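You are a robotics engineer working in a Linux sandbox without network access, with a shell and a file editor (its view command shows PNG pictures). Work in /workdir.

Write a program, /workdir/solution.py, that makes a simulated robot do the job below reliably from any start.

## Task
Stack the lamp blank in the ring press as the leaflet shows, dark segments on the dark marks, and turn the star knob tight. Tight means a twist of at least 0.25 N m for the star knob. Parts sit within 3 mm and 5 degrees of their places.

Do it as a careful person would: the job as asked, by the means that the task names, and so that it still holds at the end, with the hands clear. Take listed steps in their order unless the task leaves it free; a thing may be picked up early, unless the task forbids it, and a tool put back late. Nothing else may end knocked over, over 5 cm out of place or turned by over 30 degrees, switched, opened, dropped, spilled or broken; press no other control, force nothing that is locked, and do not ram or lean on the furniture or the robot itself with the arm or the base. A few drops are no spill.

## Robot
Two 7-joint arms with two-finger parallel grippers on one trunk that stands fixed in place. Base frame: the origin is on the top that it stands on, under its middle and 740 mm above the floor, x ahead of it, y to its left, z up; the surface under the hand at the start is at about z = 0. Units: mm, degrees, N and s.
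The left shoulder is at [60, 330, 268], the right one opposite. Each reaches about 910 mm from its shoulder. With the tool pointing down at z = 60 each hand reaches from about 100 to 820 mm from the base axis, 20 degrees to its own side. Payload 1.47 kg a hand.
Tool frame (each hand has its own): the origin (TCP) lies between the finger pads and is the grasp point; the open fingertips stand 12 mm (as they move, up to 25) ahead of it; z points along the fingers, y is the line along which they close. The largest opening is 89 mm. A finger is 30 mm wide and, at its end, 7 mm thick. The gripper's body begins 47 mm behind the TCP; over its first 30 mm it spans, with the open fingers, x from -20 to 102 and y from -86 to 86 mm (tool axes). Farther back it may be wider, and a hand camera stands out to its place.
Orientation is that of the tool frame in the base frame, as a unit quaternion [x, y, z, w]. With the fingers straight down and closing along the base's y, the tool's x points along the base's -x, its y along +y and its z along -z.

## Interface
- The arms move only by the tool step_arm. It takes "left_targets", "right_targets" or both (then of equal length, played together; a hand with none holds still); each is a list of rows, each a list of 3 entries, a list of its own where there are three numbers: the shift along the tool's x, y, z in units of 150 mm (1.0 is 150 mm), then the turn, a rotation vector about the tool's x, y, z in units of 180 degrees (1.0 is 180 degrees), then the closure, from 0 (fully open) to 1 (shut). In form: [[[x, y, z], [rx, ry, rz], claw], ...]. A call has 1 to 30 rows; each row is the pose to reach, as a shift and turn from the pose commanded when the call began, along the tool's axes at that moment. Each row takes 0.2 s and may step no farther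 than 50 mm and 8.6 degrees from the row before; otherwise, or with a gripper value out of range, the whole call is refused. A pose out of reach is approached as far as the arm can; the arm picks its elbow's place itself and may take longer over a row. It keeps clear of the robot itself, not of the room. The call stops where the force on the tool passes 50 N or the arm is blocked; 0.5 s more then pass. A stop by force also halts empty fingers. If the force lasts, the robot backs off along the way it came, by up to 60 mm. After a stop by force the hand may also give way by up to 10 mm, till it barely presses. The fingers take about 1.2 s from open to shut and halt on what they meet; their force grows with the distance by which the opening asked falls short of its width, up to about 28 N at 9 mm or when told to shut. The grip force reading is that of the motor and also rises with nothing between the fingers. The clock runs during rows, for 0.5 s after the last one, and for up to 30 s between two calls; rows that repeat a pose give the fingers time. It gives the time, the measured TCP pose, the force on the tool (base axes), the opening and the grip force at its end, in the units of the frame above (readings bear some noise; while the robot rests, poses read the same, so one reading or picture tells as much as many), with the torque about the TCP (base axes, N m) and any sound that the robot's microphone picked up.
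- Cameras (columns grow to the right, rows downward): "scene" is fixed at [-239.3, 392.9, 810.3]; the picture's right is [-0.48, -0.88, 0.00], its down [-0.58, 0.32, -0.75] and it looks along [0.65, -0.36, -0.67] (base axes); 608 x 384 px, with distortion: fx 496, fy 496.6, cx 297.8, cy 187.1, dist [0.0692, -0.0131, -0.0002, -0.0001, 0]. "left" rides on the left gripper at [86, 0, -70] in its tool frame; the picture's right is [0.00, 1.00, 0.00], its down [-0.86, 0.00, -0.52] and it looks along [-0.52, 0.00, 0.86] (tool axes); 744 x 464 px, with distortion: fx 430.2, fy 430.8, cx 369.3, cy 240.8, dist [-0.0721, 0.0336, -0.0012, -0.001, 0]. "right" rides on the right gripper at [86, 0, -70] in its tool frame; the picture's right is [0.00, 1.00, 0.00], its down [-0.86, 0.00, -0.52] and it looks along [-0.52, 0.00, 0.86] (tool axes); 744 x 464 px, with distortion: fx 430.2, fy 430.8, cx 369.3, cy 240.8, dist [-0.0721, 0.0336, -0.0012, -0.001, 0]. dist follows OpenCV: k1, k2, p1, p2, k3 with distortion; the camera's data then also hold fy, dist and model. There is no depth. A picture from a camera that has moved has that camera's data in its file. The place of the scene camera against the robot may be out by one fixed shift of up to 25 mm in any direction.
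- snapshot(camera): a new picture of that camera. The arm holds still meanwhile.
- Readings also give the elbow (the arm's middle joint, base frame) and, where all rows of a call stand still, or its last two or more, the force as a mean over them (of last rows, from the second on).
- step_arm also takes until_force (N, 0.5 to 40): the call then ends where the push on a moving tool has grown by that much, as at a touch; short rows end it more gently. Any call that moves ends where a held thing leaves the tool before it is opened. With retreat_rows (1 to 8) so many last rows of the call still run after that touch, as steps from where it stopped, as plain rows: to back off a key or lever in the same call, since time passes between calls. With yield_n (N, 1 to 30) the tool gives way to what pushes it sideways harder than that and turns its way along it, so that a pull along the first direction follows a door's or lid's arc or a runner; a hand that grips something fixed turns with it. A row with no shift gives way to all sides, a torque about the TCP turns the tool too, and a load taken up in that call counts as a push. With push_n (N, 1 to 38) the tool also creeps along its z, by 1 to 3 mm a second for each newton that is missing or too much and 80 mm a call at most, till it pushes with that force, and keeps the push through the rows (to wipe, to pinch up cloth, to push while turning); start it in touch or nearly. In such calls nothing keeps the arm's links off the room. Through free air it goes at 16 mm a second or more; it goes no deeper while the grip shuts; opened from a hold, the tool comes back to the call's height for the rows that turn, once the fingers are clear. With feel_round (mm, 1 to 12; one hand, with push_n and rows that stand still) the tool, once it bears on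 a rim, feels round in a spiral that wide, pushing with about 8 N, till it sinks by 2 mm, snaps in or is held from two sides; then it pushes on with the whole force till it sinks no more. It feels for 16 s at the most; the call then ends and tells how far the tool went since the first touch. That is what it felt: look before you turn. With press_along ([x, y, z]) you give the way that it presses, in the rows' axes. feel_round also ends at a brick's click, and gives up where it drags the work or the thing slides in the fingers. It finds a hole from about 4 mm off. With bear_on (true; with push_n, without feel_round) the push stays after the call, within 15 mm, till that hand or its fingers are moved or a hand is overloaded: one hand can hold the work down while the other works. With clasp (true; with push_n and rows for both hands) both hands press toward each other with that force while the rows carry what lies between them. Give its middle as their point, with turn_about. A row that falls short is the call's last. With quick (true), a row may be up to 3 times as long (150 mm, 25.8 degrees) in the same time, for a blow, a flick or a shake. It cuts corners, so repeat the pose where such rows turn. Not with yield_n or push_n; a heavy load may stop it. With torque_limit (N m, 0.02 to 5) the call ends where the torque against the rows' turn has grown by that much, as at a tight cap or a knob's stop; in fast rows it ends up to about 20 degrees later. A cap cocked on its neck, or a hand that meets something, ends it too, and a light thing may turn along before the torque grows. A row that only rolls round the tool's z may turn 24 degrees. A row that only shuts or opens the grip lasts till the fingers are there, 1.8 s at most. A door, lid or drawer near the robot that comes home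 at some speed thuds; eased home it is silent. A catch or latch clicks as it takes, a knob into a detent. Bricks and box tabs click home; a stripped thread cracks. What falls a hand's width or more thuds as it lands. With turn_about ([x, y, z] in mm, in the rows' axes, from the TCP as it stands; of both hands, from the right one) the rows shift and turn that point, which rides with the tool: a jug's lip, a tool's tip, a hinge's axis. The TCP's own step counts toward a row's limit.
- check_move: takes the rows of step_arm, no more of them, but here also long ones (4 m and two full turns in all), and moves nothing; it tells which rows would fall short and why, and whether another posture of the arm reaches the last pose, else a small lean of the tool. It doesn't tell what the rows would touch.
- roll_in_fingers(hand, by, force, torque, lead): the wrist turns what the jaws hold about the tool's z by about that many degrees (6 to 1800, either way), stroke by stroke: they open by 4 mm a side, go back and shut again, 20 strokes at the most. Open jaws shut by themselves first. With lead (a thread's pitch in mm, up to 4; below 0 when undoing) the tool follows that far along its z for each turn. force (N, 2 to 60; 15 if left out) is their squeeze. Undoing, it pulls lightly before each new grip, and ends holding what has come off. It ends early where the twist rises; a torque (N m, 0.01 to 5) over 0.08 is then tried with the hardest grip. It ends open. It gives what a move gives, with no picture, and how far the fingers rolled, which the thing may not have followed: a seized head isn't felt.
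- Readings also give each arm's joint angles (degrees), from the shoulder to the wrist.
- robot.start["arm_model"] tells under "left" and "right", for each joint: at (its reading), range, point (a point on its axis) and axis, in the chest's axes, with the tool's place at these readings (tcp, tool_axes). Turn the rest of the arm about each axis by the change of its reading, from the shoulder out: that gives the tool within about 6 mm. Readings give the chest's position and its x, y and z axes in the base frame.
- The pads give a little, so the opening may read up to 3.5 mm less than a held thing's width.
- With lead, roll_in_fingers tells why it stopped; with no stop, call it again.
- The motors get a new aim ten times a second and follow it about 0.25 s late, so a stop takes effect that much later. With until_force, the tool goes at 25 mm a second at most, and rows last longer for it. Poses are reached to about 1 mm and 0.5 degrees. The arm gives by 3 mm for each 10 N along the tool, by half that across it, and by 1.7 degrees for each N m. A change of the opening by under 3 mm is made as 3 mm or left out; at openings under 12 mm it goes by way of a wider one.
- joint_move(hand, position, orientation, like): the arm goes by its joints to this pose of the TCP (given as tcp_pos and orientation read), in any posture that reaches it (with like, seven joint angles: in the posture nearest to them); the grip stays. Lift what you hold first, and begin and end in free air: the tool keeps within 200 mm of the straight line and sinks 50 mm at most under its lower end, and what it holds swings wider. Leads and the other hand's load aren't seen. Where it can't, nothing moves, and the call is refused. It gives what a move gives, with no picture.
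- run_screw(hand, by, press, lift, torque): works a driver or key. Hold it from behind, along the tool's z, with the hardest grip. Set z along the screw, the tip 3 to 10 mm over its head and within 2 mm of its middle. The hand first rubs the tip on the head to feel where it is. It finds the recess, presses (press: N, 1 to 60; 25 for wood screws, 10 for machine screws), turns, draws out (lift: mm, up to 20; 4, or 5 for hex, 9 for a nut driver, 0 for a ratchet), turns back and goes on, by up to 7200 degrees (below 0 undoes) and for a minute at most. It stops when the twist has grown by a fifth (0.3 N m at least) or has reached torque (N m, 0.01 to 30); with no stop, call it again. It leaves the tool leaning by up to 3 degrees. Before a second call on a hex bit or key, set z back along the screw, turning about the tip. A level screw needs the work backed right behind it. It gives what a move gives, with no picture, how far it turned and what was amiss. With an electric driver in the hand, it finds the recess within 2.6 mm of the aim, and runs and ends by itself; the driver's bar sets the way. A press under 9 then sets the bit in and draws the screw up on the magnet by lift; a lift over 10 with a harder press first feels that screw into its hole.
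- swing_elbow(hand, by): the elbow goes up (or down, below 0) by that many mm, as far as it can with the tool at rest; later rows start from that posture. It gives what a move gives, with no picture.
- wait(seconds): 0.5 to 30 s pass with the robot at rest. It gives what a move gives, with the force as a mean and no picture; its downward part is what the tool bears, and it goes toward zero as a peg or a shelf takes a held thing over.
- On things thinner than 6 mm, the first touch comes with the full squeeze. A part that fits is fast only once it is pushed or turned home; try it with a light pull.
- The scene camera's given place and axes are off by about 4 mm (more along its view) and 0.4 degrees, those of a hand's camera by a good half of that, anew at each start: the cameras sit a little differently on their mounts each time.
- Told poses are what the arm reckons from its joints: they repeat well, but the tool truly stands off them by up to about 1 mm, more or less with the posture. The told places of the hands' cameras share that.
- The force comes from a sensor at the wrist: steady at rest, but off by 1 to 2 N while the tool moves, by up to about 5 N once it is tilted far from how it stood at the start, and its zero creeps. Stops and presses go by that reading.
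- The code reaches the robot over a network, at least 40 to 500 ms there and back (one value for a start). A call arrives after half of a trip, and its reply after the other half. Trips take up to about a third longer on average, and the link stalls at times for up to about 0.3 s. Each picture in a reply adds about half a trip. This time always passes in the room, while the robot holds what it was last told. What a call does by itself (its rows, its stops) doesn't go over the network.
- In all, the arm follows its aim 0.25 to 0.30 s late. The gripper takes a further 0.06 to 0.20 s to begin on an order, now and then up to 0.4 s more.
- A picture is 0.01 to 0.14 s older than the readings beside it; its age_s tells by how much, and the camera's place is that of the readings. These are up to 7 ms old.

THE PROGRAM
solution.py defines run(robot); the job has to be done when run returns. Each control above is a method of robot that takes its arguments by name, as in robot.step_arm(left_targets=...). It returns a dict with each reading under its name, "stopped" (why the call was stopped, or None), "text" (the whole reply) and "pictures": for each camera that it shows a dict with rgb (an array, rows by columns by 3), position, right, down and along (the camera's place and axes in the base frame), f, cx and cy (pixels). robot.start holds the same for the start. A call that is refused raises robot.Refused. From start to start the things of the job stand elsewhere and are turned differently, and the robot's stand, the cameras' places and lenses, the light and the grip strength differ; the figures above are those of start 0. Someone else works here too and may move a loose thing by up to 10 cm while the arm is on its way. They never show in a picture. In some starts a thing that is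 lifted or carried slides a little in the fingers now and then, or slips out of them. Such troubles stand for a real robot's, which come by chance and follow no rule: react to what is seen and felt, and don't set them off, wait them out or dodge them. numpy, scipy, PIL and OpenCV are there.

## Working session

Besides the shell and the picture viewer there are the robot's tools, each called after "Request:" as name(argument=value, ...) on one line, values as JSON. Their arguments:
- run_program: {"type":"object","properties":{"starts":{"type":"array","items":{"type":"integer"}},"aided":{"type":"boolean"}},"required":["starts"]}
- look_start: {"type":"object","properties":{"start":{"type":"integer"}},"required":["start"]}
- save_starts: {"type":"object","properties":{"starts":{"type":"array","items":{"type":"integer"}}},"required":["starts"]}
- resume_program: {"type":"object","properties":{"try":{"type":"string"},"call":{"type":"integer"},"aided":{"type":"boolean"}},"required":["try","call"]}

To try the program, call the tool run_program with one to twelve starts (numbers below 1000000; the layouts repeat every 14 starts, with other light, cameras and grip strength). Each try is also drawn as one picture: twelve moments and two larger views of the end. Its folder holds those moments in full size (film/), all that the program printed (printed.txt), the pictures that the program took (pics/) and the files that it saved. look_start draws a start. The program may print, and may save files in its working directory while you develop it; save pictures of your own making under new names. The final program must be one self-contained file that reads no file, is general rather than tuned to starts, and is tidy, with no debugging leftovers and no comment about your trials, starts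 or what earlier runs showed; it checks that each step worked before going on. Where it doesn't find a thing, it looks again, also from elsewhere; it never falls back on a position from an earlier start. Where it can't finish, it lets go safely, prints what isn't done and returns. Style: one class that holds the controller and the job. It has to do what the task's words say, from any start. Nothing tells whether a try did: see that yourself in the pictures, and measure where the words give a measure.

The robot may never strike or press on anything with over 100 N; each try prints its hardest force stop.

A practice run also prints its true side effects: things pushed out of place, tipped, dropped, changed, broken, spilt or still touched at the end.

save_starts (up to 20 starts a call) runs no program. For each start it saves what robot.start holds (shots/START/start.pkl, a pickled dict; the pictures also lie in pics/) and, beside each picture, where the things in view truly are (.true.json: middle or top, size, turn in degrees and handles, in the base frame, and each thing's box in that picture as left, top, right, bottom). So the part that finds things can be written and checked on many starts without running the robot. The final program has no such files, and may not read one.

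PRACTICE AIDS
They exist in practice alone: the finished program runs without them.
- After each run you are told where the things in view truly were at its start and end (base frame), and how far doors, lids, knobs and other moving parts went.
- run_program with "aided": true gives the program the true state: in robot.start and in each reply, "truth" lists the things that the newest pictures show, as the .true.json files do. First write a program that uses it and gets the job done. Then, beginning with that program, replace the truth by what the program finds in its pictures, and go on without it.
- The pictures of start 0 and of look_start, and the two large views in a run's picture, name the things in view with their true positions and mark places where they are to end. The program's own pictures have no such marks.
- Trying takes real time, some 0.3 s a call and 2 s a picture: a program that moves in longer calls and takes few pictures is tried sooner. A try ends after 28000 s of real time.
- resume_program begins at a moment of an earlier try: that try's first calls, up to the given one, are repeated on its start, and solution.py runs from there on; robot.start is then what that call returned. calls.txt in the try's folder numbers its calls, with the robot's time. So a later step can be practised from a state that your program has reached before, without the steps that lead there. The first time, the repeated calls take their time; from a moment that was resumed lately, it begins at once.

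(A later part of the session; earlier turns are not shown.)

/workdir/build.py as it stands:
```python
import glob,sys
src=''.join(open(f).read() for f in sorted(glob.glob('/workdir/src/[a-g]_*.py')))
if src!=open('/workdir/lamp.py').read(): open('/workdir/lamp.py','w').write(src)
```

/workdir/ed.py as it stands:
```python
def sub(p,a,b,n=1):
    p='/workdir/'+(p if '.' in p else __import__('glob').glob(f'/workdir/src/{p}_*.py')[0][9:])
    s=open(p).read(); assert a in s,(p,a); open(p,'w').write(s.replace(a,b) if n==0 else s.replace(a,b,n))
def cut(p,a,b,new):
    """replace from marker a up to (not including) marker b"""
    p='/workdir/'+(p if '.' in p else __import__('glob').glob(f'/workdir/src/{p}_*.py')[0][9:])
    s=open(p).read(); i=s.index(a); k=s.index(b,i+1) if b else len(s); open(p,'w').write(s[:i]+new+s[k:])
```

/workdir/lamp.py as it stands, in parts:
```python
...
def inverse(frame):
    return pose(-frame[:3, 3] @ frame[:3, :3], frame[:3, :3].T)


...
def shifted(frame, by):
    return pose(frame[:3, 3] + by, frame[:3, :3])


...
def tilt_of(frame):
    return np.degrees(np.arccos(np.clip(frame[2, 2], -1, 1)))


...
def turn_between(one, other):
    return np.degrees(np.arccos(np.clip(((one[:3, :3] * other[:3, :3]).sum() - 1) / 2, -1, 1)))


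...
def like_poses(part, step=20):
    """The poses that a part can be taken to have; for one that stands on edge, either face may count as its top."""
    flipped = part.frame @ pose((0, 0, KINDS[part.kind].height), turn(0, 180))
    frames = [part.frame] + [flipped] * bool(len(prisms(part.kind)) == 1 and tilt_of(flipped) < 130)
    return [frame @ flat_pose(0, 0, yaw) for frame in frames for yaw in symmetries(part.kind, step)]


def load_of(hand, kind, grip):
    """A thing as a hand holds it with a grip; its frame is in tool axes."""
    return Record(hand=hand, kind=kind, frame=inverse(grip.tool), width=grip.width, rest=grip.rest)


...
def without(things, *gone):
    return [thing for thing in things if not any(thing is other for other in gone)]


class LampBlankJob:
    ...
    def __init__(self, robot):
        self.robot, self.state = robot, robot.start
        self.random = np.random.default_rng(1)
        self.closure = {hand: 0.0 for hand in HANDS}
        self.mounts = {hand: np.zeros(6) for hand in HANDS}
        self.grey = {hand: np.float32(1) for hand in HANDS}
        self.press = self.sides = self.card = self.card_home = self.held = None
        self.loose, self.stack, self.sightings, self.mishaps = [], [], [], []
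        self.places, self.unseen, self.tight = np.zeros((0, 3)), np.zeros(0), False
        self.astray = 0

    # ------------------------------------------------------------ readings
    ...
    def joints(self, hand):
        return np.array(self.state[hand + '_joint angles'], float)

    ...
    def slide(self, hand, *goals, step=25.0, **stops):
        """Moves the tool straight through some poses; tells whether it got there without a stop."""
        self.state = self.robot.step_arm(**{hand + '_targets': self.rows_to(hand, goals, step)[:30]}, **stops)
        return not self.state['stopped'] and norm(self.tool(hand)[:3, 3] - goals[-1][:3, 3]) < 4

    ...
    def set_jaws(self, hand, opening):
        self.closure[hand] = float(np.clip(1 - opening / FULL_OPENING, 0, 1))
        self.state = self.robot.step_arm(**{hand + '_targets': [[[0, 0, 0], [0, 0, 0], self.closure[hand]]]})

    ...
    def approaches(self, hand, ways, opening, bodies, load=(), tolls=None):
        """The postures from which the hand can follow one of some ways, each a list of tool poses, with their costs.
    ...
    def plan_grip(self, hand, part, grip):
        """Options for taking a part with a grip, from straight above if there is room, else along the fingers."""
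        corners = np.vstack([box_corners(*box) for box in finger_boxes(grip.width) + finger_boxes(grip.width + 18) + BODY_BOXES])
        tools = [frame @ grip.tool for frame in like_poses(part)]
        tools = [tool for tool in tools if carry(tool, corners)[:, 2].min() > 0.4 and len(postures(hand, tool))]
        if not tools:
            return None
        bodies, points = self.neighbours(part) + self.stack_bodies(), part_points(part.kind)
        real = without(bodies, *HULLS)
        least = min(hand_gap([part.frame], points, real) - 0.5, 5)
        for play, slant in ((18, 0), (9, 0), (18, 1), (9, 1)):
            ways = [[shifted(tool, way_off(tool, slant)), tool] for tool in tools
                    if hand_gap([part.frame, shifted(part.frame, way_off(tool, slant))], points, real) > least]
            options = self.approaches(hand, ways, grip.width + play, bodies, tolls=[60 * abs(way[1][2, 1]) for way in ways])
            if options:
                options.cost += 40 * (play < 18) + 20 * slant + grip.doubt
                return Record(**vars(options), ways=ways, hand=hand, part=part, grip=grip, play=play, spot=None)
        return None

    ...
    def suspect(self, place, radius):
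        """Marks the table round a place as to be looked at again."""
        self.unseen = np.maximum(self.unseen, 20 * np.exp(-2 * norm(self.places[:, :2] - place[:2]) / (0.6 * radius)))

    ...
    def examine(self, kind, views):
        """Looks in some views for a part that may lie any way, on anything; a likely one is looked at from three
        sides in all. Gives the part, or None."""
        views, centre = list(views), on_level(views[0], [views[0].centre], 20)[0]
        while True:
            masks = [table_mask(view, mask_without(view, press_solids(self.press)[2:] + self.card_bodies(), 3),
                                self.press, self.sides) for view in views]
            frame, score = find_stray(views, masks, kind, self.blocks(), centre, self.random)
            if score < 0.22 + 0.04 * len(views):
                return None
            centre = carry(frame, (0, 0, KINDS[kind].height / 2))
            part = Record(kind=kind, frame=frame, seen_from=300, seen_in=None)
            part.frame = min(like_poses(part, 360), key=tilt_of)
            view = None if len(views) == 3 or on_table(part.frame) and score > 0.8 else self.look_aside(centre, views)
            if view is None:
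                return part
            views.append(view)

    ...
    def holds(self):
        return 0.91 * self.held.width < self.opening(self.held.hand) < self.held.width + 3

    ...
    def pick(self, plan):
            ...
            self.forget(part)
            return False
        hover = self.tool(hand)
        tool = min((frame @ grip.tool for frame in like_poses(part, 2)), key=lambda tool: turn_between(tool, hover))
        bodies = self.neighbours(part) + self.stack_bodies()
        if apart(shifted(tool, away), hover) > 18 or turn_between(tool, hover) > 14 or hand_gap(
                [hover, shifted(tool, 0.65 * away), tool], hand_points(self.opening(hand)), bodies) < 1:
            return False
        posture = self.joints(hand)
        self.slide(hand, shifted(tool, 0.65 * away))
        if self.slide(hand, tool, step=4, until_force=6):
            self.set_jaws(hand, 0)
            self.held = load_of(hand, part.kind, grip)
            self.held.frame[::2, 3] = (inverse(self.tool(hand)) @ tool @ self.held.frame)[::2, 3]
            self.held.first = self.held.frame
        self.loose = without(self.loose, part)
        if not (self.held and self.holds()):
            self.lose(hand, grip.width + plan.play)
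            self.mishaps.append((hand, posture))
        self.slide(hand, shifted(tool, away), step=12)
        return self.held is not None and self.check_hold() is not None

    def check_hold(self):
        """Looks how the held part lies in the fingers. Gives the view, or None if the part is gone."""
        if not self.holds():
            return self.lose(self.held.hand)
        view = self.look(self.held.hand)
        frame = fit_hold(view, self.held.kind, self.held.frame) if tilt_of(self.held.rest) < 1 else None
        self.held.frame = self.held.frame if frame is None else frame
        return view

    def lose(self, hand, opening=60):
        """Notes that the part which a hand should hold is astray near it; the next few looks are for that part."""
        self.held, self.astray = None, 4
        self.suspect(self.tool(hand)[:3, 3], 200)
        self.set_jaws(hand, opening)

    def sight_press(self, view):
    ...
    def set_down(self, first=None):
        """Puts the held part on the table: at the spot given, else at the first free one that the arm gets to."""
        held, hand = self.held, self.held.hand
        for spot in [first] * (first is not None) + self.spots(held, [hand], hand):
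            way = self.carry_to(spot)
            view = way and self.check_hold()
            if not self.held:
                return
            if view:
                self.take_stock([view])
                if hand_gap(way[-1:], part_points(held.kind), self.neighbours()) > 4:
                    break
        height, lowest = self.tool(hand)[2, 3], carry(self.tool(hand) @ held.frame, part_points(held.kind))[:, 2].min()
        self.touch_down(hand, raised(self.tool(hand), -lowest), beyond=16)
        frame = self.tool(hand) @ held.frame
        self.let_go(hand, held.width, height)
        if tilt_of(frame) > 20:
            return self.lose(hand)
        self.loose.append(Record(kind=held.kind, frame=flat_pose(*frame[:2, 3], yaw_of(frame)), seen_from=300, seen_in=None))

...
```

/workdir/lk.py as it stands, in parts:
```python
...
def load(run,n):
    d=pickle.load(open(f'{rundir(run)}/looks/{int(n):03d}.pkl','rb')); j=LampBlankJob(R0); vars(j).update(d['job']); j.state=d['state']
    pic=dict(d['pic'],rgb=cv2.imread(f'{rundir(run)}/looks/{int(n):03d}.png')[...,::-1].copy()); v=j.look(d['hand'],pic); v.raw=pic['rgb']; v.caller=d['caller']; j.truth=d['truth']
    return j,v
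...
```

```bash
cd /workdir; cat > /tmp/e5.py <<'EOF'
from ed import *
sub('f','''        self.astray = 0
''','''        self.astray, self.lost_at = 0, np.eye(4)
''')
sub('f','''        """Options for taking a part with a grip, from straight above if there is room, else along the fingers."""
''','''        """Options for taking a part with a grip, from straight above if there is room, else along the fingers.
        A segment is rather not turned over."""
''')
sub('f','''            options = self.approaches(hand, ways, grip.width + play, bodies, tolls=[60 * abs(way[1][2, 1]) for way in ways])
''','''            tolls = [60 * abs(tool[2, 1]) + 150 * ('segment' in part.kind and turn_between(tool, part.frame @ grip.tool) > 90)
                     for _, tool in ways]
            options = self.approaches(hand, ways, grip.width + play, bodies, tolls=tolls)
''')
sub('g','''            part.frame = min(like_poses(part, 360), key=tilt_of)
''','''            part.frame = min(like_poses(part, 360), key=lambda like: (tilt_of(like) // 60, turn_between(like, self.lost_at)))
''')
sub('g','''        posture = self.joints(hand)
        self.slide(hand, shifted(tool, 0.65 * away))
        if self.slide(hand, tool, step=4, until_force=6):
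            self.set_jaws(hand, 0)
            self.held = load_of(hand, part.kind, grip)
            self.held.frame[::2, 3] = (inverse(self.tool(hand)) @ tool @ self.held.frame)[::2, 3]
            self.held.first = self.held.frame
        self.loose = without(self.loose, part)
        if not (self.held and self.holds()):
            self.lose(hand, grip.width + plan.play)
''','''        posture, load = self.joints(hand), load_of(hand, part.kind, grip)
        self.slide(hand, shifted(tool, 0.65 * away))
        if self.slide(hand, tool, step=4, until_force=6):
            self.set_jaws(hand, 0)
            load.frame[::2, 3] = (inverse(self.tool(hand)) @ tool @ load.frame)[::2, 3]
            self.held, load.first = load, load.frame
        self.loose = without(self.loose, part)
        if not (self.held and self.holds()):
            self.lose(load, grip.width + plan.play)
''')
sub('g','''            return self.lose(self.held.hand)
''','''            return self.lose(self.held)
''')
sub('g','''    def lose(self, hand, opening=60):
        """Notes that the part which a hand should hold is astray near it; the next few looks are for that part."""
        self.held, self.astray = None, 4
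        self.suspect(self.tool(hand)[:3, 3], 200)
        self.set_jaws(hand, opening)
''','''    def lose(self, load, opening=60):
        """Notes that the part which a hand should hold is astray near it; the next few looks are for that part."""
        self.held, self.astray, self.lost_at = None, 4, self.tool(load.hand) @ load.frame
        self.suspect(self.lost_at[:3, 3], 200)
        self.set_jaws(load.hand, opening)
''')
sub('g','''            self.lose(self.held.hand)
''','''            self.lose(self.held)
''')
sub('g','''            return self.lose(hand)
''','''            return self.lose(held)
''')
EOF
PYTHONPATH=.:$PYTHONPATH python3 /tmp/e5.py; python3 build.py; grep -n "lose" dev.py lamp.py; cat dev.py; cat stub.py
```

```text
dev.py:66:for n in('plan_transfer','touch_down','sight_press','forget','suspect','thread_on','seat_segment','screw_on','leave_seated','carry_to','find_rod','tighten','examine','note','lose','move_card','return_card'):
dev.py:150:                s.set_jaws(h,held.width+25); s.lift_to(h,s.tool(h)[2,3]+HOVER); s.lose(h); return None
dev.py:151:            if not s.holds(): s.lose(h); return None
lamp.py:621:    """Rises from the table, the floor and the walls to the leaflet's paper; its print is mostly closed over."""
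lamp.py:1290:    """A grip that closes along the direction across, with the pads' lowest corner that deep under the part's top.
lamp.py:2043:            self.lose(load, grip.width + plan.play)
lamp.py:2051:            return self.lose(self.held)
lamp.py:2057:    def lose(self, load, opening=60):
lamp.py:2171:            self.lose(self.held)
lamp.py:2229:            return self.lose(held)
"""Development wrapper: logging, saved looks, saved states for resume."""
import sys,time,pickle,os,json,traceback,functools
sys.path.insert(0,'/workdir')
import numpy as np
import lamp
from lamp import *
np.set_printoptions(precision=1,suppress=True,linewidth=200)
LOG=open('log.txt','w'); MOVES=open('moves.txt','w'); T0=time.time()
def log(*a): print(*a,file=LOG,flush=True)
def fmt(T):
    return 'None' if T is None else f'({T[0,3]:.1f},{T[1,3]:.1f},{T[2,3]:.1f} y{yaw_of(T):.1f} t{tilt_of(T):.1f})'
class Spy:
    def __init__(s,robot): s.r=robot; s.start=robot.start; s.Refused=robot.Refused; s.n=0; s.last=robot.start; s.truth=robot.start.get('truth'); s.pic=None
    def __getattr__(s,name):
        f=getattr(s.r,name)
        def call(**k):
            s.n+=1
            try: o=f(**k)
            except s.r.Refused as e:
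                log(f'  #{s.n} {name} REFUSED {e}')
                if name=='joint_move':
                    j=JOB[0]; h=k['hand']; print(json.dumps([s.n,h,list(j.joints(h)),list(k['like']),None,0,list(j.joints(HANDS[h=='left']))]),file=MOVES,flush=True); line=np.linspace(j.joints(h),k['like'],12); g=j.gauge(h)(line); T=link_frames(h,line)[0][:,6]
                    log('     from',j.joints(h),'to',np.array(k['like']),'p',np.array(k['position']),f'slack {g.min():.0f} idx{g.min(0).argmin()} sink{T[[0,-1],2].min()-T[:,2].min():.0f}')
                raise
            if 'truth' in o: s.truth=o['truth']
            if name=='snapshot': s.pic=o['pictures'][k['camera']]; return o
            s.last=o
            h=k.get('hand') or ('left' if 'left_targets' in k else 'right')
            ex={a:b for a,b in k.items() if a not in('press_along','left_targets','right_targets','position','orientation','like','hand')}
            rows=len(k.get(h+'_targets',[]))
            extra=[l for l in o['text'].split('\n') if l and not any(l.startswith(x) for x in('t:','left_','right_','chest','truth','right joints','left joints','stopped in'))]
            if name=='joint_move':
                ex='dq%.0f'%np.abs(np.array(o[h+'_joint angles'])-k['like']).max()
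                print(json.dumps([s.n,h,list(JOB[0].joints(h)),list(k['like']),o[h+'_joint angles'],o['t']-JOB[0].state['t'],list(JOB[0].joints(HANDS[h=='left']))]),file=MOVES,flush=True)
            log(f"  #{s.n} t{o['t']:.0f} {name[:5]} {h[0]} {rows or ''} {ex or ''} p{np.array(o[h+'_tcp_pos'])} F{np.array(o[h+'_wrist_force'])} M{np.array(o[h+'_wrist_torque'])*100} op{o[h+'_opening']} g{o[h+'_grip_force']}",('STOP '+str(o['stopped']).split(';')[0]) if o['stopped'] else '',' | '.join(extra)[:400])
            j=JOB[0]
            if j is not None and j.sides is not None:
                j.state=o; g=make_gauge(h,j.room_bodies(h)+j.table_bodies()[-2:]*(j.card is not None),j.carried(h)[:0],all_balls(HANDS[h=='left'],j.joints(HANDS[h=='left']),j.carried(HANDS[h=='left'])))(j.joints(h))[0]
                if g.min()<-10: log(f'   NEAR {g.min():.0f} idx{g.argmin()} J{j.joints(h)}')
            return o
        return call
def state(j): return {k:v for k,v in vars(j).items() if k not in('robot','state','survey') and not callable(v)}
def short(x):
    if isinstance(x,np.ndarray): return fmt(x) if x.shape==(4,4) else str(x) if x.size<9 else f'arr{x.shape}'
    if isinstance(x,Record):
        if hasattr(x,'rgb'): return 'view'
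        if hasattr(x,'grip'): return f'plan[{x.hand} {short(x.part)} lean{x.grip.lean} w{x.grip.width} play{x.play} c{getattr(x,"total",0):.0f} spot{short(x.spot)}]'
        if hasattr(x,'kind'): return x.kind+fmt(x.frame)
        if hasattr(x,'cost'): return f'opts{len(x.cost)} c{x.cost.min():.0f}'
        return 'rec'
    if isinstance(x,(list,tuple)) and len(x)>12: return f'list{len(x)}'
    if isinstance(x,(list,tuple)): return '['+' '.join(map(short,x))+']'
    if isinstance(x,float): return f'{x:.2f}'
    return str(x)
def trace(owner,name,enter=False,skip=1):
    f=getattr(owner,name)
    @functools.wraps(f)
    def g(*a,**k):
        t=time.time()
        if enter: log(f'{name}({" ".join(map(short,a[skip:]))}) real{time.time()-T0:.0f}')
        r=f(*a,**k)
        log(f' {name}{"" if enter else short(a[skip:])} -> {short(r)}'+(f' [{time.time()-t:.0f}s]' if time.time()-t>3 else '')); return r
    setattr(owner,name,g)
J=LampBlankJob
for n in('pick','put_in','search'): trace(J,n,True)
for n in('plan_transfer','touch_down','sight_press','forget','suspect','thread_on','seat_segment','screw_on','leave_seated','carry_to','find_rod','tighten','examine','note','lose','move_card','return_card'):
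    if hasattr(J,n): trace(J,n)
_tr=J.travel
def travel(s,hand,options):
    r=_tr(s,hand,options)
    if r is None:
        log(' TRAVEL FAILED',hand); pickle.dump((state(s),{k:x for k,x in s.state.items() if k not in('pictures','text')},hand,options),open(f'travel{s.robot.n}.pkl','wb'))
    return r
J.travel=travel
_look=J.look; LOOKS=[]
def look(s,hand,picture=None):
    v=_look(s,hand,picture); r=s.robot
    LOOKS.append(pickle.dumps(dict(n=r.n,hand=hand,caller=sys._getframe(1).f_code.co_name,pic={k:x for k,x in r.pic.items() if k!='rgb'},job=state(s),state={k:x for k,x in s.state.items() if k not in('pictures','text')},truth=r.truth)))
    os.makedirs('looks',exist_ok=True); open(f'looks/{r.n:03d}.pkl','wb').write(LOOKS.pop()); cv2.imwrite(f'looks/{r.n:03d}.png',r.pic['rgb'][...,::-1])
    log(f'  #{r.n} look {hand} by {sys._getframe(1).f_code.co_name}'); return v
J.look=look
_la=lamp.lies_at
def lies_at(view,mask,kind,seat):
    o,_,top=prisms(kind)[-1]; f,sh,c=fit_edges([view],[mask],edges_of(o,top,2.5),seat,(3,3,0.3,1e-3,1e-3,4),(6,4,3,2,2),faint=True)
    r=_la(view,mask,kind,seat); log(f' lies_at {r} share{sh:.2f} n{c} off{apart(f,seat):.1f}',fmt(seat),true_near(kind,seat)); return r
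lamp.lies_at=lies_at
_fh=lamp.fit_hold
def fit_hold(view,kind,in_tool):
    r=_fh(view,kind,in_tool); tool=view.tool
    d=None if r is None else np.r_[r[:3,3]-in_tool[:3,3],Rotation.from_matrix(r[:3,:3]@in_tool[:3,:3].T).as_rotvec(degrees=True)]
    log(' fit_hold change',d,'world',fmt(tool@(in_tool if r is None else r)),true_near(kind,tool@in_tool)); return r
lamp.fit_hold=fit_hold
_fc=lamp.find_card
def find_card(views,masks):
    F=_fc(views,masks); log(' find_card',len(views),None if F is None else fmt(F@inverse(TENT)),'was',None if JOB[0].card is None else fmt(JOB[0].card@inverse(TENT)),None if F is None else carry(F,(-96.5,0,132.5)),true_near('leaflet',F) if F is not None else ''); return F
lamp.find_card=find_card
_fs=lamp.find_stray
def find_stray(views,masks,kind,blocks,centre,random):
    F,s=_fs(views,masks,kind,blocks,centre,random); log(f' find_stray {kind} views{len(views)} score {s:.2f}',fmt(F),'c',carry(F,(0,0,KINDS[kind].height/2)),true_near(kind,F)); return F,s
lamp.find_stray=find_stray
SPY=[None]; JOB=[None]
def true_near(kind,F):
    T=SPY[0].truth
    if not T: return ''
    T=T['things'] if isinstance(T,dict) else T
    T=[t for t in T if t['name'][:4]==kind[:4] or kind=='washer' and 'washer' in t['name']]
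    if not T: return 'true: none'
    t=min(T,key=lambda t:norm(np.array(t['centre'])-F[:3,3])); return f"true {t['centre']} yaw{wrap(t['yaw']-90*('segm' in kind)):.0f} tilt{t['tilt']}"
_ts=J.take_stock
def take_stock(s,views):
    before={id(p):p.frame for p in s.loose}; keep=list(s.loose); r=_ts(s,views)
    for p in s.loose:
        if id(p) not in before: log('  new',short(p),true_near(p.kind,p.frame))
        elif before[id(p)] is not p.frame: log('  upd',short(p),f'by {apart(p.frame,before[id(p)]):.1f}',true_near(p.kind,p.frame))
    return r
J.take_stock=take_stock
STUCK=[]
_np=J.next_part
def next_part(s):
    os.makedirs('states',exist_ok=True); pickle.dump(state(s),open(f'states/{s.robot.n:03d}.pkl','wb'))
    log(f'=== state {s.robot.n} stack {len(s.stack)} loose {len(s.loose)} unseen {s.unseen.sum():.0f}')
    if len(s.stack)>=CONF.get('stop',99): raise RuntimeError('dev stop')
    STUCK.append(len(s.stack))
    if STUCK.count(len(s.stack))>CONF.get('stuck',12): raise RuntimeError('dev stuck')
    return _np(s)
J.next_part=next_part
_ct=J.carry_to; DROPS=[]; RNG=[None]
def carry_to(s,spot):
    """chaos: drop the part on purpose, to practise finding it"""
    c=CONF.get('chaos'); held=s.held; h=held.hand
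    if c and spot is None and len(s.stack) not in DROPS and len(s.stack) in c.get('at',range(14)):
        if RNG[0] is None: RNG[0]=np.random.default_rng(int(abs(s.press[0,3]*100))+c.get('seed',0))
        r=RNG[0]; DROPS.append(len(s.stack))
        if r.random()<c.get('p',0.6):
            for _ in range(40):
                near=r.random()<c.get('near',0.6); a=r.uniform(0,6.28); d=r.uniform(45,150) if near else r.uniform(150,330)
                if held.kind=='shoulder disc': d+=70
                xy=s.press[:2,3]+d*np.array([np.cos(a),np.sin(a)])
                H=relief(s.blocks(),np.r_[xy,0],60)[35:85,35:85].max()
                tilt=r.uniform(0,25 if held.kind=='shoulder disc' else 75)*(r.random()<0.85); b=r.uniform(0,360)
                rest=pose(axes=turn(2,b)@turn(0,tilt)@turn(2,-b)); rest=raised(rest,-carry(rest,part_points(held.kind))[:,2].min())
                sp=flat_pose(*xy,r.uniform(0,360),H+r.uniform(15,40))
                if hand_gap([sp@rest],part_points(held.kind),s.neighbours()+s.stack_bodies()+TRUNK)<8: continue
                o=s.plan_put(Record(**{**vars(held),'rest':rest}),sp)
                if not o or o.cost.min()>120: continue
                if min(carry(w[-1]@inverse(held.frame),hand_points(held.width+20))[:,2].min() for w in o.ways)<10: continue
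                i=s.travel(h,o)
                if i is None: break
                s.slide(h,o.ways[o.index[i]][-1]@inverse(held.frame),step=12,until_force=6); log('CHAOS drop',held.kind,fmt(sp@rest))
                s.set_jaws(h,held.width+25); s.lift_to(h,s.tool(h)[2,3]+HOVER); s.lose(h); return None
            if not s.holds(): s.lose(h); return None
    return _ct(s,spot)
J.carry_to=carry_to
_ti=J.tighten
def tighten(s,hand):
    r=_ti(s,hand)
    if r and CONF.get('probe'):
        def yaw():
            s.robot.snapshot(camera=hand); T=s.robot.truth; T=T['things'] if isinstance(T,dict) else T
            return [t['yaw'] for t in T if 'knob' in t['name']]
        s.new_stroke(hand,s.tool(hand)[:3,3]); out=[(0,yaw(),s.state[hand+'_wrist_torque'][2])]; w=s.wound(hand)
        for k in range(7):
            s.roll(hand,1.0+0.5*k,step=0.25); m=s.state[hand+'_wrist_torque'][2]; out.append((round(s.wound(hand)-w,1),yaw(),m))
        log('PROBE',out)
    return r
J.tighten=tighten
CONF=json.load(open('/workdir/conf.json'))
def run(robot):
    spy=SPY[0]=Spy(robot); j=JOB[0]=J(spy)
    if CONF.get('state') and robot.start['t']>0:
        vars(j).update(pickle.load(open(CONF['state'],'rb'))); spy.n=int(os.path.basename(CONF['state'])[:3]); j.survey=lambda:True
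        if 'left_tcp_pos' not in j.state: j.state=spy.wait(seconds=0.5)
    try:
        if CONF.get('script'): exec(open(CONF['script']).read(),{**globals(),'j':j,'robot':spy})
        else: j.run()
    except RuntimeError as e: log('ABORT',e)
    except Exception: log(traceback.format_exc()); print(traceback.format_exc()[-200:])
    log('END stack',len(j.stack),f'real {time.time()-T0:.0f}s'); print('stack',len(j.stack),f'real {time.time()-T0:.0f}')
import sys; sys.path.insert(0,'/workdir')
from dev import run
```

```bash
cd /workdir; sed -i 's/s\.lose(h)/s.lose(held)/g' dev.py; grep -n "lose(" *.py | grep -v "^lamp"; cp stub.py solution.py; echo '{}' > conf.json; python3 -c "import lamp"
```

```text
dev.py:150:                s.set_jaws(h,held.width+25); s.lift_to(h,s.tool(h)[2,3]+HOVER); s.lose(held); return None
dev.py:151:            if not s.holds(): s.lose(held); return None
s8.py:21:        s.set_jaws(h,held.width+25); s.lift_to(h,s.tool(h)[2,3]+HOVER); s.lose(h); return
```

Request:
run_program(starts=[124,125,126,127,128,129,130,131,132,133,134,135], aided=true)

```text
start 124: the program ran to its end; ended at 763 s after 421 calls; force stops 0; side effects: none; picture: runs/047_start124/film.png
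truly, at the start (base frame, mm): dark segment middle [406.0, -228.0, 13.0], turned 120.0 degrees; pale segment middle [606.0, -12.0, 13.0], turned -95.0 degrees; dark segment middle [158.0, -143.0, 13.0], turned 60.0 degrees; pale segment middle [486.0, 147.0, 13.0], turned 44.0 degrees; dark segment middle [260.0, -81.0, 13.0], turned 113.0 degrees; pale segment middle [594.0, 85.0, 13.0], turned -46.0 degrees; dark segment middle [75.0, -100.0, 13.0], turned 179.0 degrees; pale segment middle [802.0, -96.0, 13.0], turned 170.0 degrees; shoulder disc middle [205.0, 119.0, 18.0], turned 17.0 degrees; large neck ring middle [681.0, 28.0, 10.0], turned 106.0 degrees; middle neck ring middle [385.0, 149.0, 10.0], turned -69.0 degrees; small neck ring middle [637.0, -122.0, 10.0], turned -164.0 degrees; thick washer middle [589.0, 172.0, 5.0], turned -96.0 degrees; star knob middle [249.0, -227.0, 15.0], turned -160.0 degrees; leaflet middle [566.0, 322.0, 133.0], turned 5.0 degrees
truly, at the end (base frame, mm): dark segment middle [500.0, -55.0, 31.0], turned 90.0 degrees; dark segment middle [439.0, -114.0, 31.0], turned 0.0 degrees; pale segment middle [482.0, -97.0, 31.0], turned 45.0 degrees; shoulder disc middle [439.0, -55.0, 62.0], turned -32.0 degrees; large neck ring middle [440.0, -54.0, 90.0], turned -173.0 degrees; middle neck ring middle [440.0, -55.0, 110.0], turned -49.0 degrees; small neck ring middle [440.0, -55.0, 130.0], turned -103.0 degrees; thick washer middle [440.0, -55.0, 144.0], turned -6.0 degrees; star knob middle [440.0, -55.0, 164.0], turned -19.0 degrees
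Done.
stack 14 real 1013

start 125: the program ran to its end; ended at 873 s after 480 calls; force stops 0; side effects: none; picture: runs/047_start125/film.png
truly, at the start (base frame, mm): dark segment middle [656.0, 79.0, 13.0], turned 160.0 degrees; pale segment middle [192.0, -129.0, 13.0], turned -95.0 degrees; dark segment middle [796.0, 254.0, 13.0], turned -111.0 degrees; pale segment middle [485.0, 246.0, 13.0], turned 11.0 degrees; dark segment middle [787.0, 157.0, 13.0], turned 99.0 degrees; pale segment middle [90.0, -124.0, 13.0], turned 98.0 degrees; dark segment middle [651.0, 302.0, 13.0], turned -53.0 degrees; pale segment middle [248.0, 281.0, 13.0], turned -65.0 degrees; shoulder disc middle [650.0, -91.0, 18.0], turned 180.0 degrees; large neck ring middle [355.0, -119.0, 10.0], turned 1.0 degrees; middle neck ring middle [249.0, -54.0, 10.0], turned 176.0 degrees; small neck ring middle [246.0, 156.0, 10.0], turned -75.0 degrees; thick washer middle [204.0, 89.0, 5.0], turned 165.0 degrees; star knob middle [807.0, 66.0, 15.0], turned -105.0 degrees; leaflet middle [402.0, -308.0, 133.0], turned -179.0 degrees
truly, at the end (base frame, mm): dark segment middle [460.0, 115.0, 31.0], turned 180.0 degrees; dark segment middle [400.0, 55.0, 31.0], turned -90.0 degrees; pale segment middle [417.0, 98.0, 31.0], turned -135.0 degrees; shoulder disc middle [459.0, 55.0, 62.0], turned 161.0 degrees; large neck ring middle [461.0, 54.0, 90.0], turned 61.0 degrees; middle neck ring middle [460.0, 55.0, 110.0], turned -144.0 degrees; small neck ring middle [460.0, 55.0, 130.0], turned -115.0 degrees; thick washer middle [461.0, 55.0, 144.0], turned 165.0 degrees; star knob middle [460.0, 55.0, 164.0], turned -14.0 degrees; leaflet middle [402.0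, -308.0, 133.0], turned -179.0 degrees
Done.
stack 14 real 998

start 126: the program ran to its end; ended at 936 s after 481 calls; force stops 0; side effects: none; picture: runs/047_start126/film.png
truly, at the start (base frame, mm): dark segment middle [429.0, 258.0, 13.0], turned -126.0 degrees; pale segment middle [274.0, 136.0, 13.0], turned 121.0 degrees; dark segment middle [799.0, 140.0, 13.0], turned -124.0 degrees; pale segment middle [174.0, 127.0, 13.0], turned -20.0 degrees; dark segment middle [580.0, 212.0, 13.0], turned 163.0 degrees; pale segment middle [204.0, -31.0, 13.0], turned -32.0 degrees; dark segment middle [847.0, 50.0, 13.0], turned -74.0 degrees; pale segment middle [111.0, -38.0, 13.0], turned -82.0 degrees; shoulder disc middle [640.0, -116.0, 18.0], turned 172.0 degrees; large neck ring middle [481.0, -123.0, 10.0], turned 152.0 degrees; middle neck ring middle [338.0, -114.0, 10.0], turned -173.0 degrees; small neck ring middle [201.0, -125.0, 10.0], turned -23.0 degrees; thick washer middle [121.0, -151.0, 5.0], turned -119.0 degrees; star knob middle [707.0, 82.0, 15.0], turned -15.0 degrees; leaflet middle [420.0, -339.0, 133.0], turned 174.0 degrees
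truly, at the end (base frame, mm): dark segment middle [400.0, 55.0, 31.0], turned -90.0 degrees; pale segment middle [418.0, 12.0, 31.0], turned -45.0 degrees; dark segment middle [460.0, -6.0, 31.0], turned 0.0 degrees; shoulder disc middle [461.0, 55.0, 62.0], turned -129.0 degrees; large neck ring middle [461.0, 55.0, 90.0], turned 114.0 degrees; middle neck ring middle [459.0, 55.0, 110.0], turned 147.0 degrees; small neck ring middle [460.0, 54.0, 130.0], turned -3.0 degrees; thick washer middle [461.0, 54.0, 144.0], turned -60.0 degrees; star knob middle [460.0, 55.0, 164.0], turned -138.0 degrees
Done.
stack 14 real 1057

start 127: the program ran to its end; ended at 1203 s after 627 calls; force stops 0; side effects: none; picture: runs/047_start127/film.png
truly, at the start (base frame, mm): dark segment middle [213.0, -369.0, 13.0], turned -159.0 degrees; pale segment middle [40.0, -450.0, 13.0], turned -45.0 degrees; dark segment middle [200.0, 58.0, 13.0], turned -143.0 degrees; pale segment middle [332.0, -221.0, 13.0], turned 87.0 degrees; pale segment middle [254.0, -578.0, 13.0], turned -174.0 degrees; dark segment middle [75.0, 220.0, 13.0], turned -138.0 degrees; pale segment middle [16.0, -622.0, 13.0], turned -16.0 degrees; shoulder disc middle [399.0, 143.0, 18.0], turned 142.0 degrees; large neck ring middle [324.0, -332.0, 10.0], turned 177.0 degrees; middle neck ring middle [142.0, -457.0, 10.0], turned 176.0 degrees; small neck ring middle [177.0, -542.0, 10.0], turned 127.0 degrees; thick washer middle [287.0, -453.0, 5.0], turned 175.0 degrees; star knob middle [217.0, 257.0, 15.0], turned 67.0 degrees
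truly, at the end (base frame, mm): dark segment middle [195.0, -131.0, 31.0], turned -180.0 degrees; dark segment middle [135.0, -190.0, 31.0], turned -90.0 degrees; pale segment middle [152.0, -148.0, 31.0], turned -135.0 degrees; dark segment middle [196.0, -250.0, 31.0], turned 0.0 degrees; shoulder disc middle [195.0, -190.0, 62.0], turned -46.0 degrees; large neck ring middle [195.0, -190.0, 90.0], turned 128.0 degrees; middle neck ring middle [195.0, -189.0, 110.0], turned -134.0 degrees; small neck ring middle [196.0, -190.0, 130.0], turned -164.0 degrees; thick washer middle [195.0, -189.0, 144.0], turned 85.0 degrees; star knob middle [195.0, -190.0, 164.0], turned -117.0 degrees
Done.
stack 14 real 1343

start 128: the program ran to its end; ended at 1132 s after 550 calls; force stops 0; side effects: none; picture: runs/047_start128/film.png
truly, at the start (base frame, mm): dark segment middle [200.0, 302.0, 13.0], turned 84.0 degrees; pale segment middle [92.0, -38.0, 13.0], turned -10.0 degrees; dark segment middle [417.0, 12.0, 13.0], turned 81.0 degrees; pale segment middle [254.0, -121.0, 13.0], turned 141.0 degrees; dark segment middle [479.0, 394.0, 13.0], turned 21.0 degrees; pale segment middle [-97.0, -255.0, 13.0], turned 63.0 degrees; dark segment middle [595.0, 315.0, 13.0], turned -101.0 degrees; pale segment middle [-187.0, -45.0, 13.0], turned -159.0 degrees; shoulder disc middle [482.0, 175.0, 18.0], turned -36.0 degrees; large neck ring middle [55.0, -137.0, 10.0], turned 123.0 degrees; middle neck ring middle [293.0, -36.0, 10.0], turned 37.0 degrees; small neck ring middle [83.0, 178.0, 10.0], turned 54.0 degrees; thick washer middle [324.0, -109.0, 5.0], turned 69.0 degrees; leaflet middle [499.0, -210.0, 133.0], turned -141.0 degrees
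truly, at the end (base frame, mm): dark segment middle [173.0, 40.0, 31.0], turned -45.0 degrees; dark segment middle [258.0, 39.0, 31.0], turned 45.0 degrees; pale segment middle [276.0, 81.0, 31.0], turned 90.0 degrees; dark segment middle [174.0, 125.0, 31.0], turned -135.0 degrees; pale segment middle [216.0, 22.0, 31.0], turned 0.0 degrees; pale segment middle [156.0, 83.0, 31.0], turned -90.0 degrees; shoulder disc middle [216.0, 82.0, 62.0], turned 29.0 degrees; large neck ring middle [216.0, 82.0, 90.0], turned 107.0 degrees; middle neck ring middle [216.0, 82.0, 110.0], turned 2.0 degrees; small neck ring middle [215.0, 82.0, 130.0], turned 39.0 degrees; thick washer middle [215.0, 82.0, 144.0], turned 95.0 degrees; star knob middle [216.0, 81.0, 164.0], turned 147.0 degrees; leaflet middle [499.0, -210.0, 133.0], turned -141.0 degrees
Done.
stack 14 real 1247

start 129: the program ran to its end; ended at 916 s after 514 calls; force stops 0; side effects: none; picture: runs/047_start129/film.png
truly, at the start (base frame, mm): dark segment middle [589.0, 152.0, 13.0], turned -39.0 degrees; pale segment middle [223.0, 1.0, 13.0], turned -7.0 degrees; dark segment middle [840.0, 77.0, 13.0], turned 23.0 degrees; pale segment middle [33.0, 121.0, 13.0], turned 54.0 degrees; dark segment middle [683.0, 337.0, 13.0], turned 138.0 degrees; pale segment middle [-105.0, 172.0, 13.0], turned -3.0 degrees; dark segment middle [807.0, 263.0, 13.0], turned -7.0 degrees; pale segment middle [257.0, 199.0, 13.0], turned -61.0 degrees; shoulder disc middle [630.0, -58.0, 18.0], turned -115.0 degrees; large neck ring middle [120.0, 61.0, 10.0], turned 68.0 degrees; middle neck ring middle [307.0, -123.0, 10.0], turned 53.0 degrees; small neck ring middle [213.0, 119.0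, 10.0], turned 39.0 degrees; thick washer middle [205.0, -67.0, 5.0], turned 41.0 degrees; star knob middle [683.0, 103.0, 15.0], turned 158.0 degrees; leaflet middle [633.0, -52.0, 87.0], turned -95.0 degrees
truly, at the end (base frame, mm): dark segment middle [410.0, -5.0, 31.0], turned 0.0 degrees; pale segment middle [367.0, 12.0, 31.0], turned -45.0 degrees; pale segment middle [452.0, 13.0, 31.0], turned 45.0 degrees; dark segment middle [470.0, 55.0, 31.0], turned 90.0 degrees; pale segment middle [453.0, 96.0, 31.0], turned 135.0 degrees; dark segment middle [410.0, 115.0, 31.0], turned -179.0 degrees; shoulder disc middle [410.0, 55.0, 62.0], turned -54.0 degrees; large neck ring middle [410.0, 55.0, 90.0], turned 28.0 degrees; middle neck ring middle [410.0, 55.0, 110.0], turned 113.0 degrees; small neck ring middle [410.0, 55.0, 130.0], turned -1.0 degrees; thick washer middle [410.0, 54.0, 144.0], turned -3.0 degrees; star knob middle [410.0, 55.0, 164.0], turned 122.0 degrees; leaflet middle [653.0, -53.0, 84.0], turned -95.0 degrees
Done.
stack 14 real 1121

start 130: the program ran to its end; ended at 850 s after 488 calls; force stops 0; side effects: none; picture: runs/047_start130/film.png
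truly, at the start (base frame, mm): dark segment middle [618.0, 168.0, 13.0], turned -86.0 degrees; dark segment middle [388.0, 239.0, 13.0], turned -23.0 degrees; pale segment middle [492.0, -110.0, 13.0], turned 176.0 degrees; dark segment middle [796.0, 225.0, 13.0], turned 9.0 degrees; pale segment middle [184.0, 168.0, 13.0], turned 153.0 degrees; dark segment middle [906.0, 132.0, 13.0], turned 37.0 degrees; pale segment middle [276.0, 108.0, 13.0], turned 48.0 degrees; shoulder disc middle [673.0, -99.0, 18.0], turned -51.0 degrees; large neck ring middle [121.0, -180.0, 10.0], turned -101.0 degrees; middle neck ring middle [243.0, -25.0, 10.0], turned 124.0 degrees; small neck ring middle [103.0, 154.0, 10.0], turned 126.0 degrees; thick washer middle [362.0, -120.0, 5.0], turned -12.0 degrees; star knob middle [834.0, 6.0, 15.0], turned -105.0 degrees; leaflet middle [421.0, -342.0, 133.0], turned 180.0 degrees
truly, at the end (base frame, mm): dark segment middle [459.0, 115.0, 31.0], turned 180.0 degrees; pale segment middle [417.0, 13.0, 31.0], turned -45.0 degrees; dark segment middle [400.0, 55.0, 31.0], turned -90.0 degrees; dark segment middle [521.0, 54.0, 31.0], turned 90.0 degrees; pale segment middle [418.0, 97.0, 31.0], turned -135.0 degrees; dark segment middle [460.0, -5.0, 31.0], turned 0.0 degrees; pale segment middle [503.0, 12.0, 31.0], turned 45.0 degrees; shoulder disc middle [460.0, 55.0, 62.0], turned -128.0 degrees; large neck ring middle [460.0, 55.0, 90.0], turned -83.0 degrees; middle neck ring middle [459.0, 55.0, 110.0], turned 164.0 degrees; small neck ring middle [460.0, 54.0, 130.0], turned 64.0 degrees; thick washer middle [460.0, 56.0, 144.0], turned 46.0 degrees; star knob middle [460.0, 55.0, 164.0], turned 2.0 degrees; leaflet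 middle [421.0, -342.0, 133.0], turned 180.0 degrees
Done.
stack 14 real 1041

start 131: the program ran to its end; ended at 791 s after 455 calls; force stops 0; side effects: none; picture: runs/047_start131/film.png
truly, at the start (base frame, mm): dark segment middle [848.0, 115.0, 13.0], turned 171.0 degrees; pale segment middle [192.0, 296.0, 13.0], turned -145.0 degrees; dark segment middle [603.0, 88.0, 13.0], turned -94.0 degrees; pale segment middle [77.0, 132.0, 13.0], turned 118.0 degrees; dark segment middle [722.0, 286.0, 13.0], turned -75.0 degrees; pale segment middle [435.0, 189.0, 13.0], turned 147.0 degrees; dark segment middle [820.0, -9.0, 13.0], turned -136.0 degrees; pale segment middle [280.0, 246.0, 13.0], turned -17.0 degrees; shoulder disc middle [643.0, -77.0, 18.0], turned 173.0 degrees; large neck ring middle [156.0, -142.0, 10.0], turned 59.0 degrees; middle neck ring middle [236.0, 162.0, 10.0], turned 128.0 degrees; small neck ring middle [240.0, 13.0, 10.0], turned -81.0 degrees; thick washer middle [387.0, -145.0, 5.0], turned -17.0 degrees; star knob middle [717.0, 92.0, 15.0], turned 162.0 degrees; leaflet middle [393.0, -357.0, 133.0], turned -180.0 degrees
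truly, at the end (base frame, mm): pale segment middle [368.0, 13.0, 31.0], turned -45.0 degrees; dark segment middle [410.0, -5.0, 31.0], turned 0.0 degrees; dark segment middle [350.0, 55.0, 31.0], turned -90.0 degrees; pale segment middle [368.0, 98.0, 31.0], turned -135.0 degrees; shoulder disc middle [410.0, 56.0, 62.0], turned -125.0 degrees; large neck ring middle [410.0, 55.0, 90.0], turned 79.0 degrees; middle neck ring middle [411.0, 55.0, 110.0], turned 129.0 degrees; small neck ring middle [410.0, 55.0, 130.0], turned -80.0 degrees; thick washer middle [410.0, 54.0, 144.0], turned -63.0 degrees; star knob middle [410.0, 55.0, 164.0], turned -14.0 degrees; leaflet middle [393.0, -357.0, 133.0], turned -180.0 degrees
Done.
stack 14 real 965

start 132: the program ran to its end; ended at 886 s after 505 calls; force stops 0; side effects: none; picture: runs/047_start132/film.png
truly, at the start (base frame, mm): dark segment middle [277.0, 650.0, 13.0], turned 168.0 degrees; pale segment middle [479.0, -157.0, 13.0], turned 133.0 degrees; dark segment middle [509.0, 218.0, 13.0], turned -169.0 degrees; pale segment middle [220.0, 17.0, 13.0], turned 34.0 degrees; dark segment middle [224.0, 387.0, 13.0], turned 2.0 degrees; pale segment middle [169.0, -217.0, 13.0], turned 118.0 degrees; dark segment middle [108.0, 626.0, 13.0], turned -12.0 degrees; pale segment middle [462.0, 146.0, 13.0], turned -14.0 degrees; shoulder disc middle [435.0, 499.0, 18.0], turned 86.0 degrees; large neck ring middle [379.0, -37.0, 10.0], turned -97.0 degrees; middle neck ring middle [512.0, 61.0, 10.0], turned -42.0 degrees; small neck ring middle [217.0, -135.0, 10.0], turned 17.0 degrees; thick washer middle [307.0, -166.0, 5.0], turned 79.0 degrees; star knob middle [55.0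, 510.0, 15.0], turned -169.0 degrees
truly, at the end (base frame, mm): dark segment middle [235.0, 210.0, 31.0], turned -90.0 degrees; pale segment middle [337.0, 168.0, 31.0], turned 45.0 degrees; dark segment middle [295.0, 150.0, 31.0], turned 0.0 degrees; pale segment middle [252.0, 168.0, 31.0], turned -45.0 degrees; shoulder disc middle [295.0, 210.0, 62.0], turned 18.0 degrees; large neck ring middle [295.0, 210.0, 90.0], turned 53.0 degrees; middle neck ring middle [294.0, 210.0, 110.0], turned -11.0 degrees; small neck ring middle [295.0, 211.0, 130.0], turned -34.0 degrees; thick washer middle [295.0, 210.0, 144.0], turned 50.0 degrees; star knob middle [295.0, 210.0, 164.0], turned 123.0 degrees; leaflet middle [682.0, 167.0, 133.0], turned -90.0 degrees
Done.
stack 14 real 1057

start 133: the program ran to its end; ended at 887 s after 457 calls; force stops 0; side effects: none; picture: runs/047_start133/film.png
truly, at the start (base frame, mm): dark segment middle [261.0, -73.0, 13.0], turned -93.0 degrees; pale segment middle [705.0, -105.0, 13.0], turned -110.0 degrees; dark segment middle [190.0, -182.0, 13.0], turned -33.0 degrees; pale segment middle [745.0, -336.0, 13.0], turned -76.0 degrees; dark segment middle [29.0, -227.0, 13.0], turned 7.0 degrees; pale segment middle [621.0, -79.0, 13.0], turned 111.0 degrees; dark segment middle [401.0, -313.0, 13.0], turned 147.0 degrees; pale segment middle [783.0, -83.0, 13.0], turned 76.0 degrees; shoulder disc middle [223.0, 141.0, 18.0], turned -91.0 degrees; large neck ring middle [623.0, 50.0, 10.0], turned -14.0 degrees; middle neck ring middle [380.0, 106.0, 10.0], turned 9.0 degrees; small neck ring middle [784.0, 66.0, 10.0], turned 29.0 degrees; thick washer middle [691.0, -227.0, 5.0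], turned 2.0 degrees; star knob middle [135.0, 1.0, 15.0], turned 67.0 degrees; leaflet middle [614.0, 271.0, 133.0], turned 0.0 degrees
truly, at the end (base frame, mm): dark segment middle [440.0, -115.0, 31.0], turned 0.0 degrees; pale segment middle [483.0, -13.0, 31.0], turned 135.0 degrees; pale segment middle [483.0, -98.0, 31.0], turned 45.0 degrees; dark segment middle [500.0, -56.0, 31.0], turned 90.0 degrees; shoulder disc middle [440.0, -54.0, 62.0], turned -113.0 degrees; large neck ring middle [440.0, -55.0, 90.0], turned 44.0 degrees; middle neck ring middle [441.0, -56.0, 110.0], turned -31.0 degrees; small neck ring middle [440.0, -56.0, 130.0], turned -91.0 degrees; thick washer middle [440.0, -56.0, 144.0], turned -22.0 degrees; star knob middle [440.0, -55.0, 164.0], turned 74.0 degrees; leaflet middle [614.0, 271.0, 133.0], turned 0.0 degrees
Done.
stack 14 real 1057

start 134: the program ran to its end; ended at 1049 s after 541 calls; force stops 0; side effects: none; picture: runs/047_start134/film.png
truly, at the start (base frame, mm): pale segment middle [17.0, 187.0, 13.0], turned -88.0 degrees; pale segment middle [187.0, -40.0, 13.0], turned -178.0 degrees; dark segment middle [-72.0, 485.0, 13.0], turned 123.0 degrees; pale segment middle [112.0, -46.0, 13.0], turned 61.0 degrees; dark segment middle [374.0, 268.0, 13.0], turned -137.0 degrees; pale segment middle [223.0, -117.0, 13.0], turned -84.0 degrees; shoulder disc middle [281.0, 460.0, 18.0], turned -1.0 degrees; large neck ring middle [75.0, -159.0, 10.0], turned 163.0 degrees; middle neck ring middle [439.0, -9.0, 10.0], turned 56.0 degrees; thick washer middle [356.0, 100.0, 5.0], turned -46.0 degrees; star knob middle [421.0, 545.0, 15.0], turned 142.0 degrees
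truly, at the end (base frame, mm): dark segment middle [255.0, 210.0, 31.0], turned 90.0 degrees; dark segment middle [135.0, 209.0, 31.0], turned -90.0 degrees; pale segment middle [154.0, 168.0, 31.0], turned -45.0 degrees; dark segment middle [195.0, 150.0, 31.0], turned 0.0 degrees; pale segment middle [237.0, 168.0, 31.0], turned 45.0 degrees; shoulder disc middle [196.0, 210.0, 62.0], turned -7.0 degrees; large neck ring middle [196.0, 210.0, 90.0], turned 90.0 degrees; middle neck ring middle [196.0, 210.0, 110.0], turned 106.0 degrees; small neck ring middle [196.0, 210.0, 130.0], turned -137.0 degrees; thick washer middle [196.0, 210.0, 144.0], turned -36.0 degrees; star knob middle [195.0, 210.0, 164.0], turned 123.0 degrees; leaflet middle [606.0, 152.0, 133.0], turned -94.0 degrees
Done.
stack 14 real 1149

start 135: the program ran to its end; ended at 866 s after 491 calls; force stops 0; side effects: none; picture: runs/047_start135/film.png
truly, at the start (base frame, mm): dark segment middle [852.0, 283.0, 13.0], turned -82.0 degrees; pale segment middle [278.0, -38.0, 13.0], turned -33.0 degrees; dark segment middle [536.0, -166.0, 13.0], turned 133.0 degrees; pale segment middle [439.0, -85.0, 13.0], turned 10.0 degrees; dark segment middle [491.0, 210.0, 13.0], turned -157.0 degrees; pale segment middle [148.0, -116.0, 13.0], turned 134.0 degrees; dark segment middle [727.0, 64.0, 13.0], turned 14.0 degrees; pale segment middle [86.0, 140.0, 13.0], turned -172.0 degrees; shoulder disc middle [705.0, -80.0, 18.0], turned -18.0 degrees; large neck ring middle [413.0, -166.0, 10.0], turned -50.0 degrees; middle neck ring middle [392.0, 192.0, 10.0], turned -47.0 degrees; small neck ring middle [348.0, 289.0, 10.0], turned -6.0 degrees; thick washer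 middle [177.0, 156.0, 5.0], turned -131.0 degrees; star knob middle [897.0, 87.0, 15.0], turned 79.0 degrees; leaflet middle [439.0, -338.0, 133.0], turned 175.0 degrees
truly, at the end (base frame, mm): dark segment middle [460.0, -5.0, 31.0], turned 1.0 degrees; pale segment middle [418.0, 13.0, 31.0], turned -45.0 degrees; dark segment middle [460.0, 115.0, 31.0], turned -180.0 degrees; pale segment middle [503.0, 12.0, 31.0], turned 45.0 degrees; dark segment middle [400.0, 55.0, 31.0], turned -90.0 degrees; pale segment middle [418.0, 98.0, 31.0], turned -135.0 degrees; pale segment middle [503.0, 97.0, 31.0], turned 135.0 degrees; shoulder disc middle [460.0, 55.0, 62.0], turned 67.0 degrees; large neck ring middle [460.0, 56.0, 90.0], turned -60.0 degrees; middle neck ring middle [460.0, 56.0, 110.0], turned -25.0 degrees; small neck ring middle [460.0, 54.0, 130.0], turned -65.0 degrees; thick washer middle [461.0, 55.0, 144.0], turned -169.0 degrees; star knob middle [460.0, 55.0, 164.0], turned 157.0 degrees; leaflet middle [439.0, -338.0, 133.0], turned 175.0 degrees
Done.
stack 14 real 1061
```

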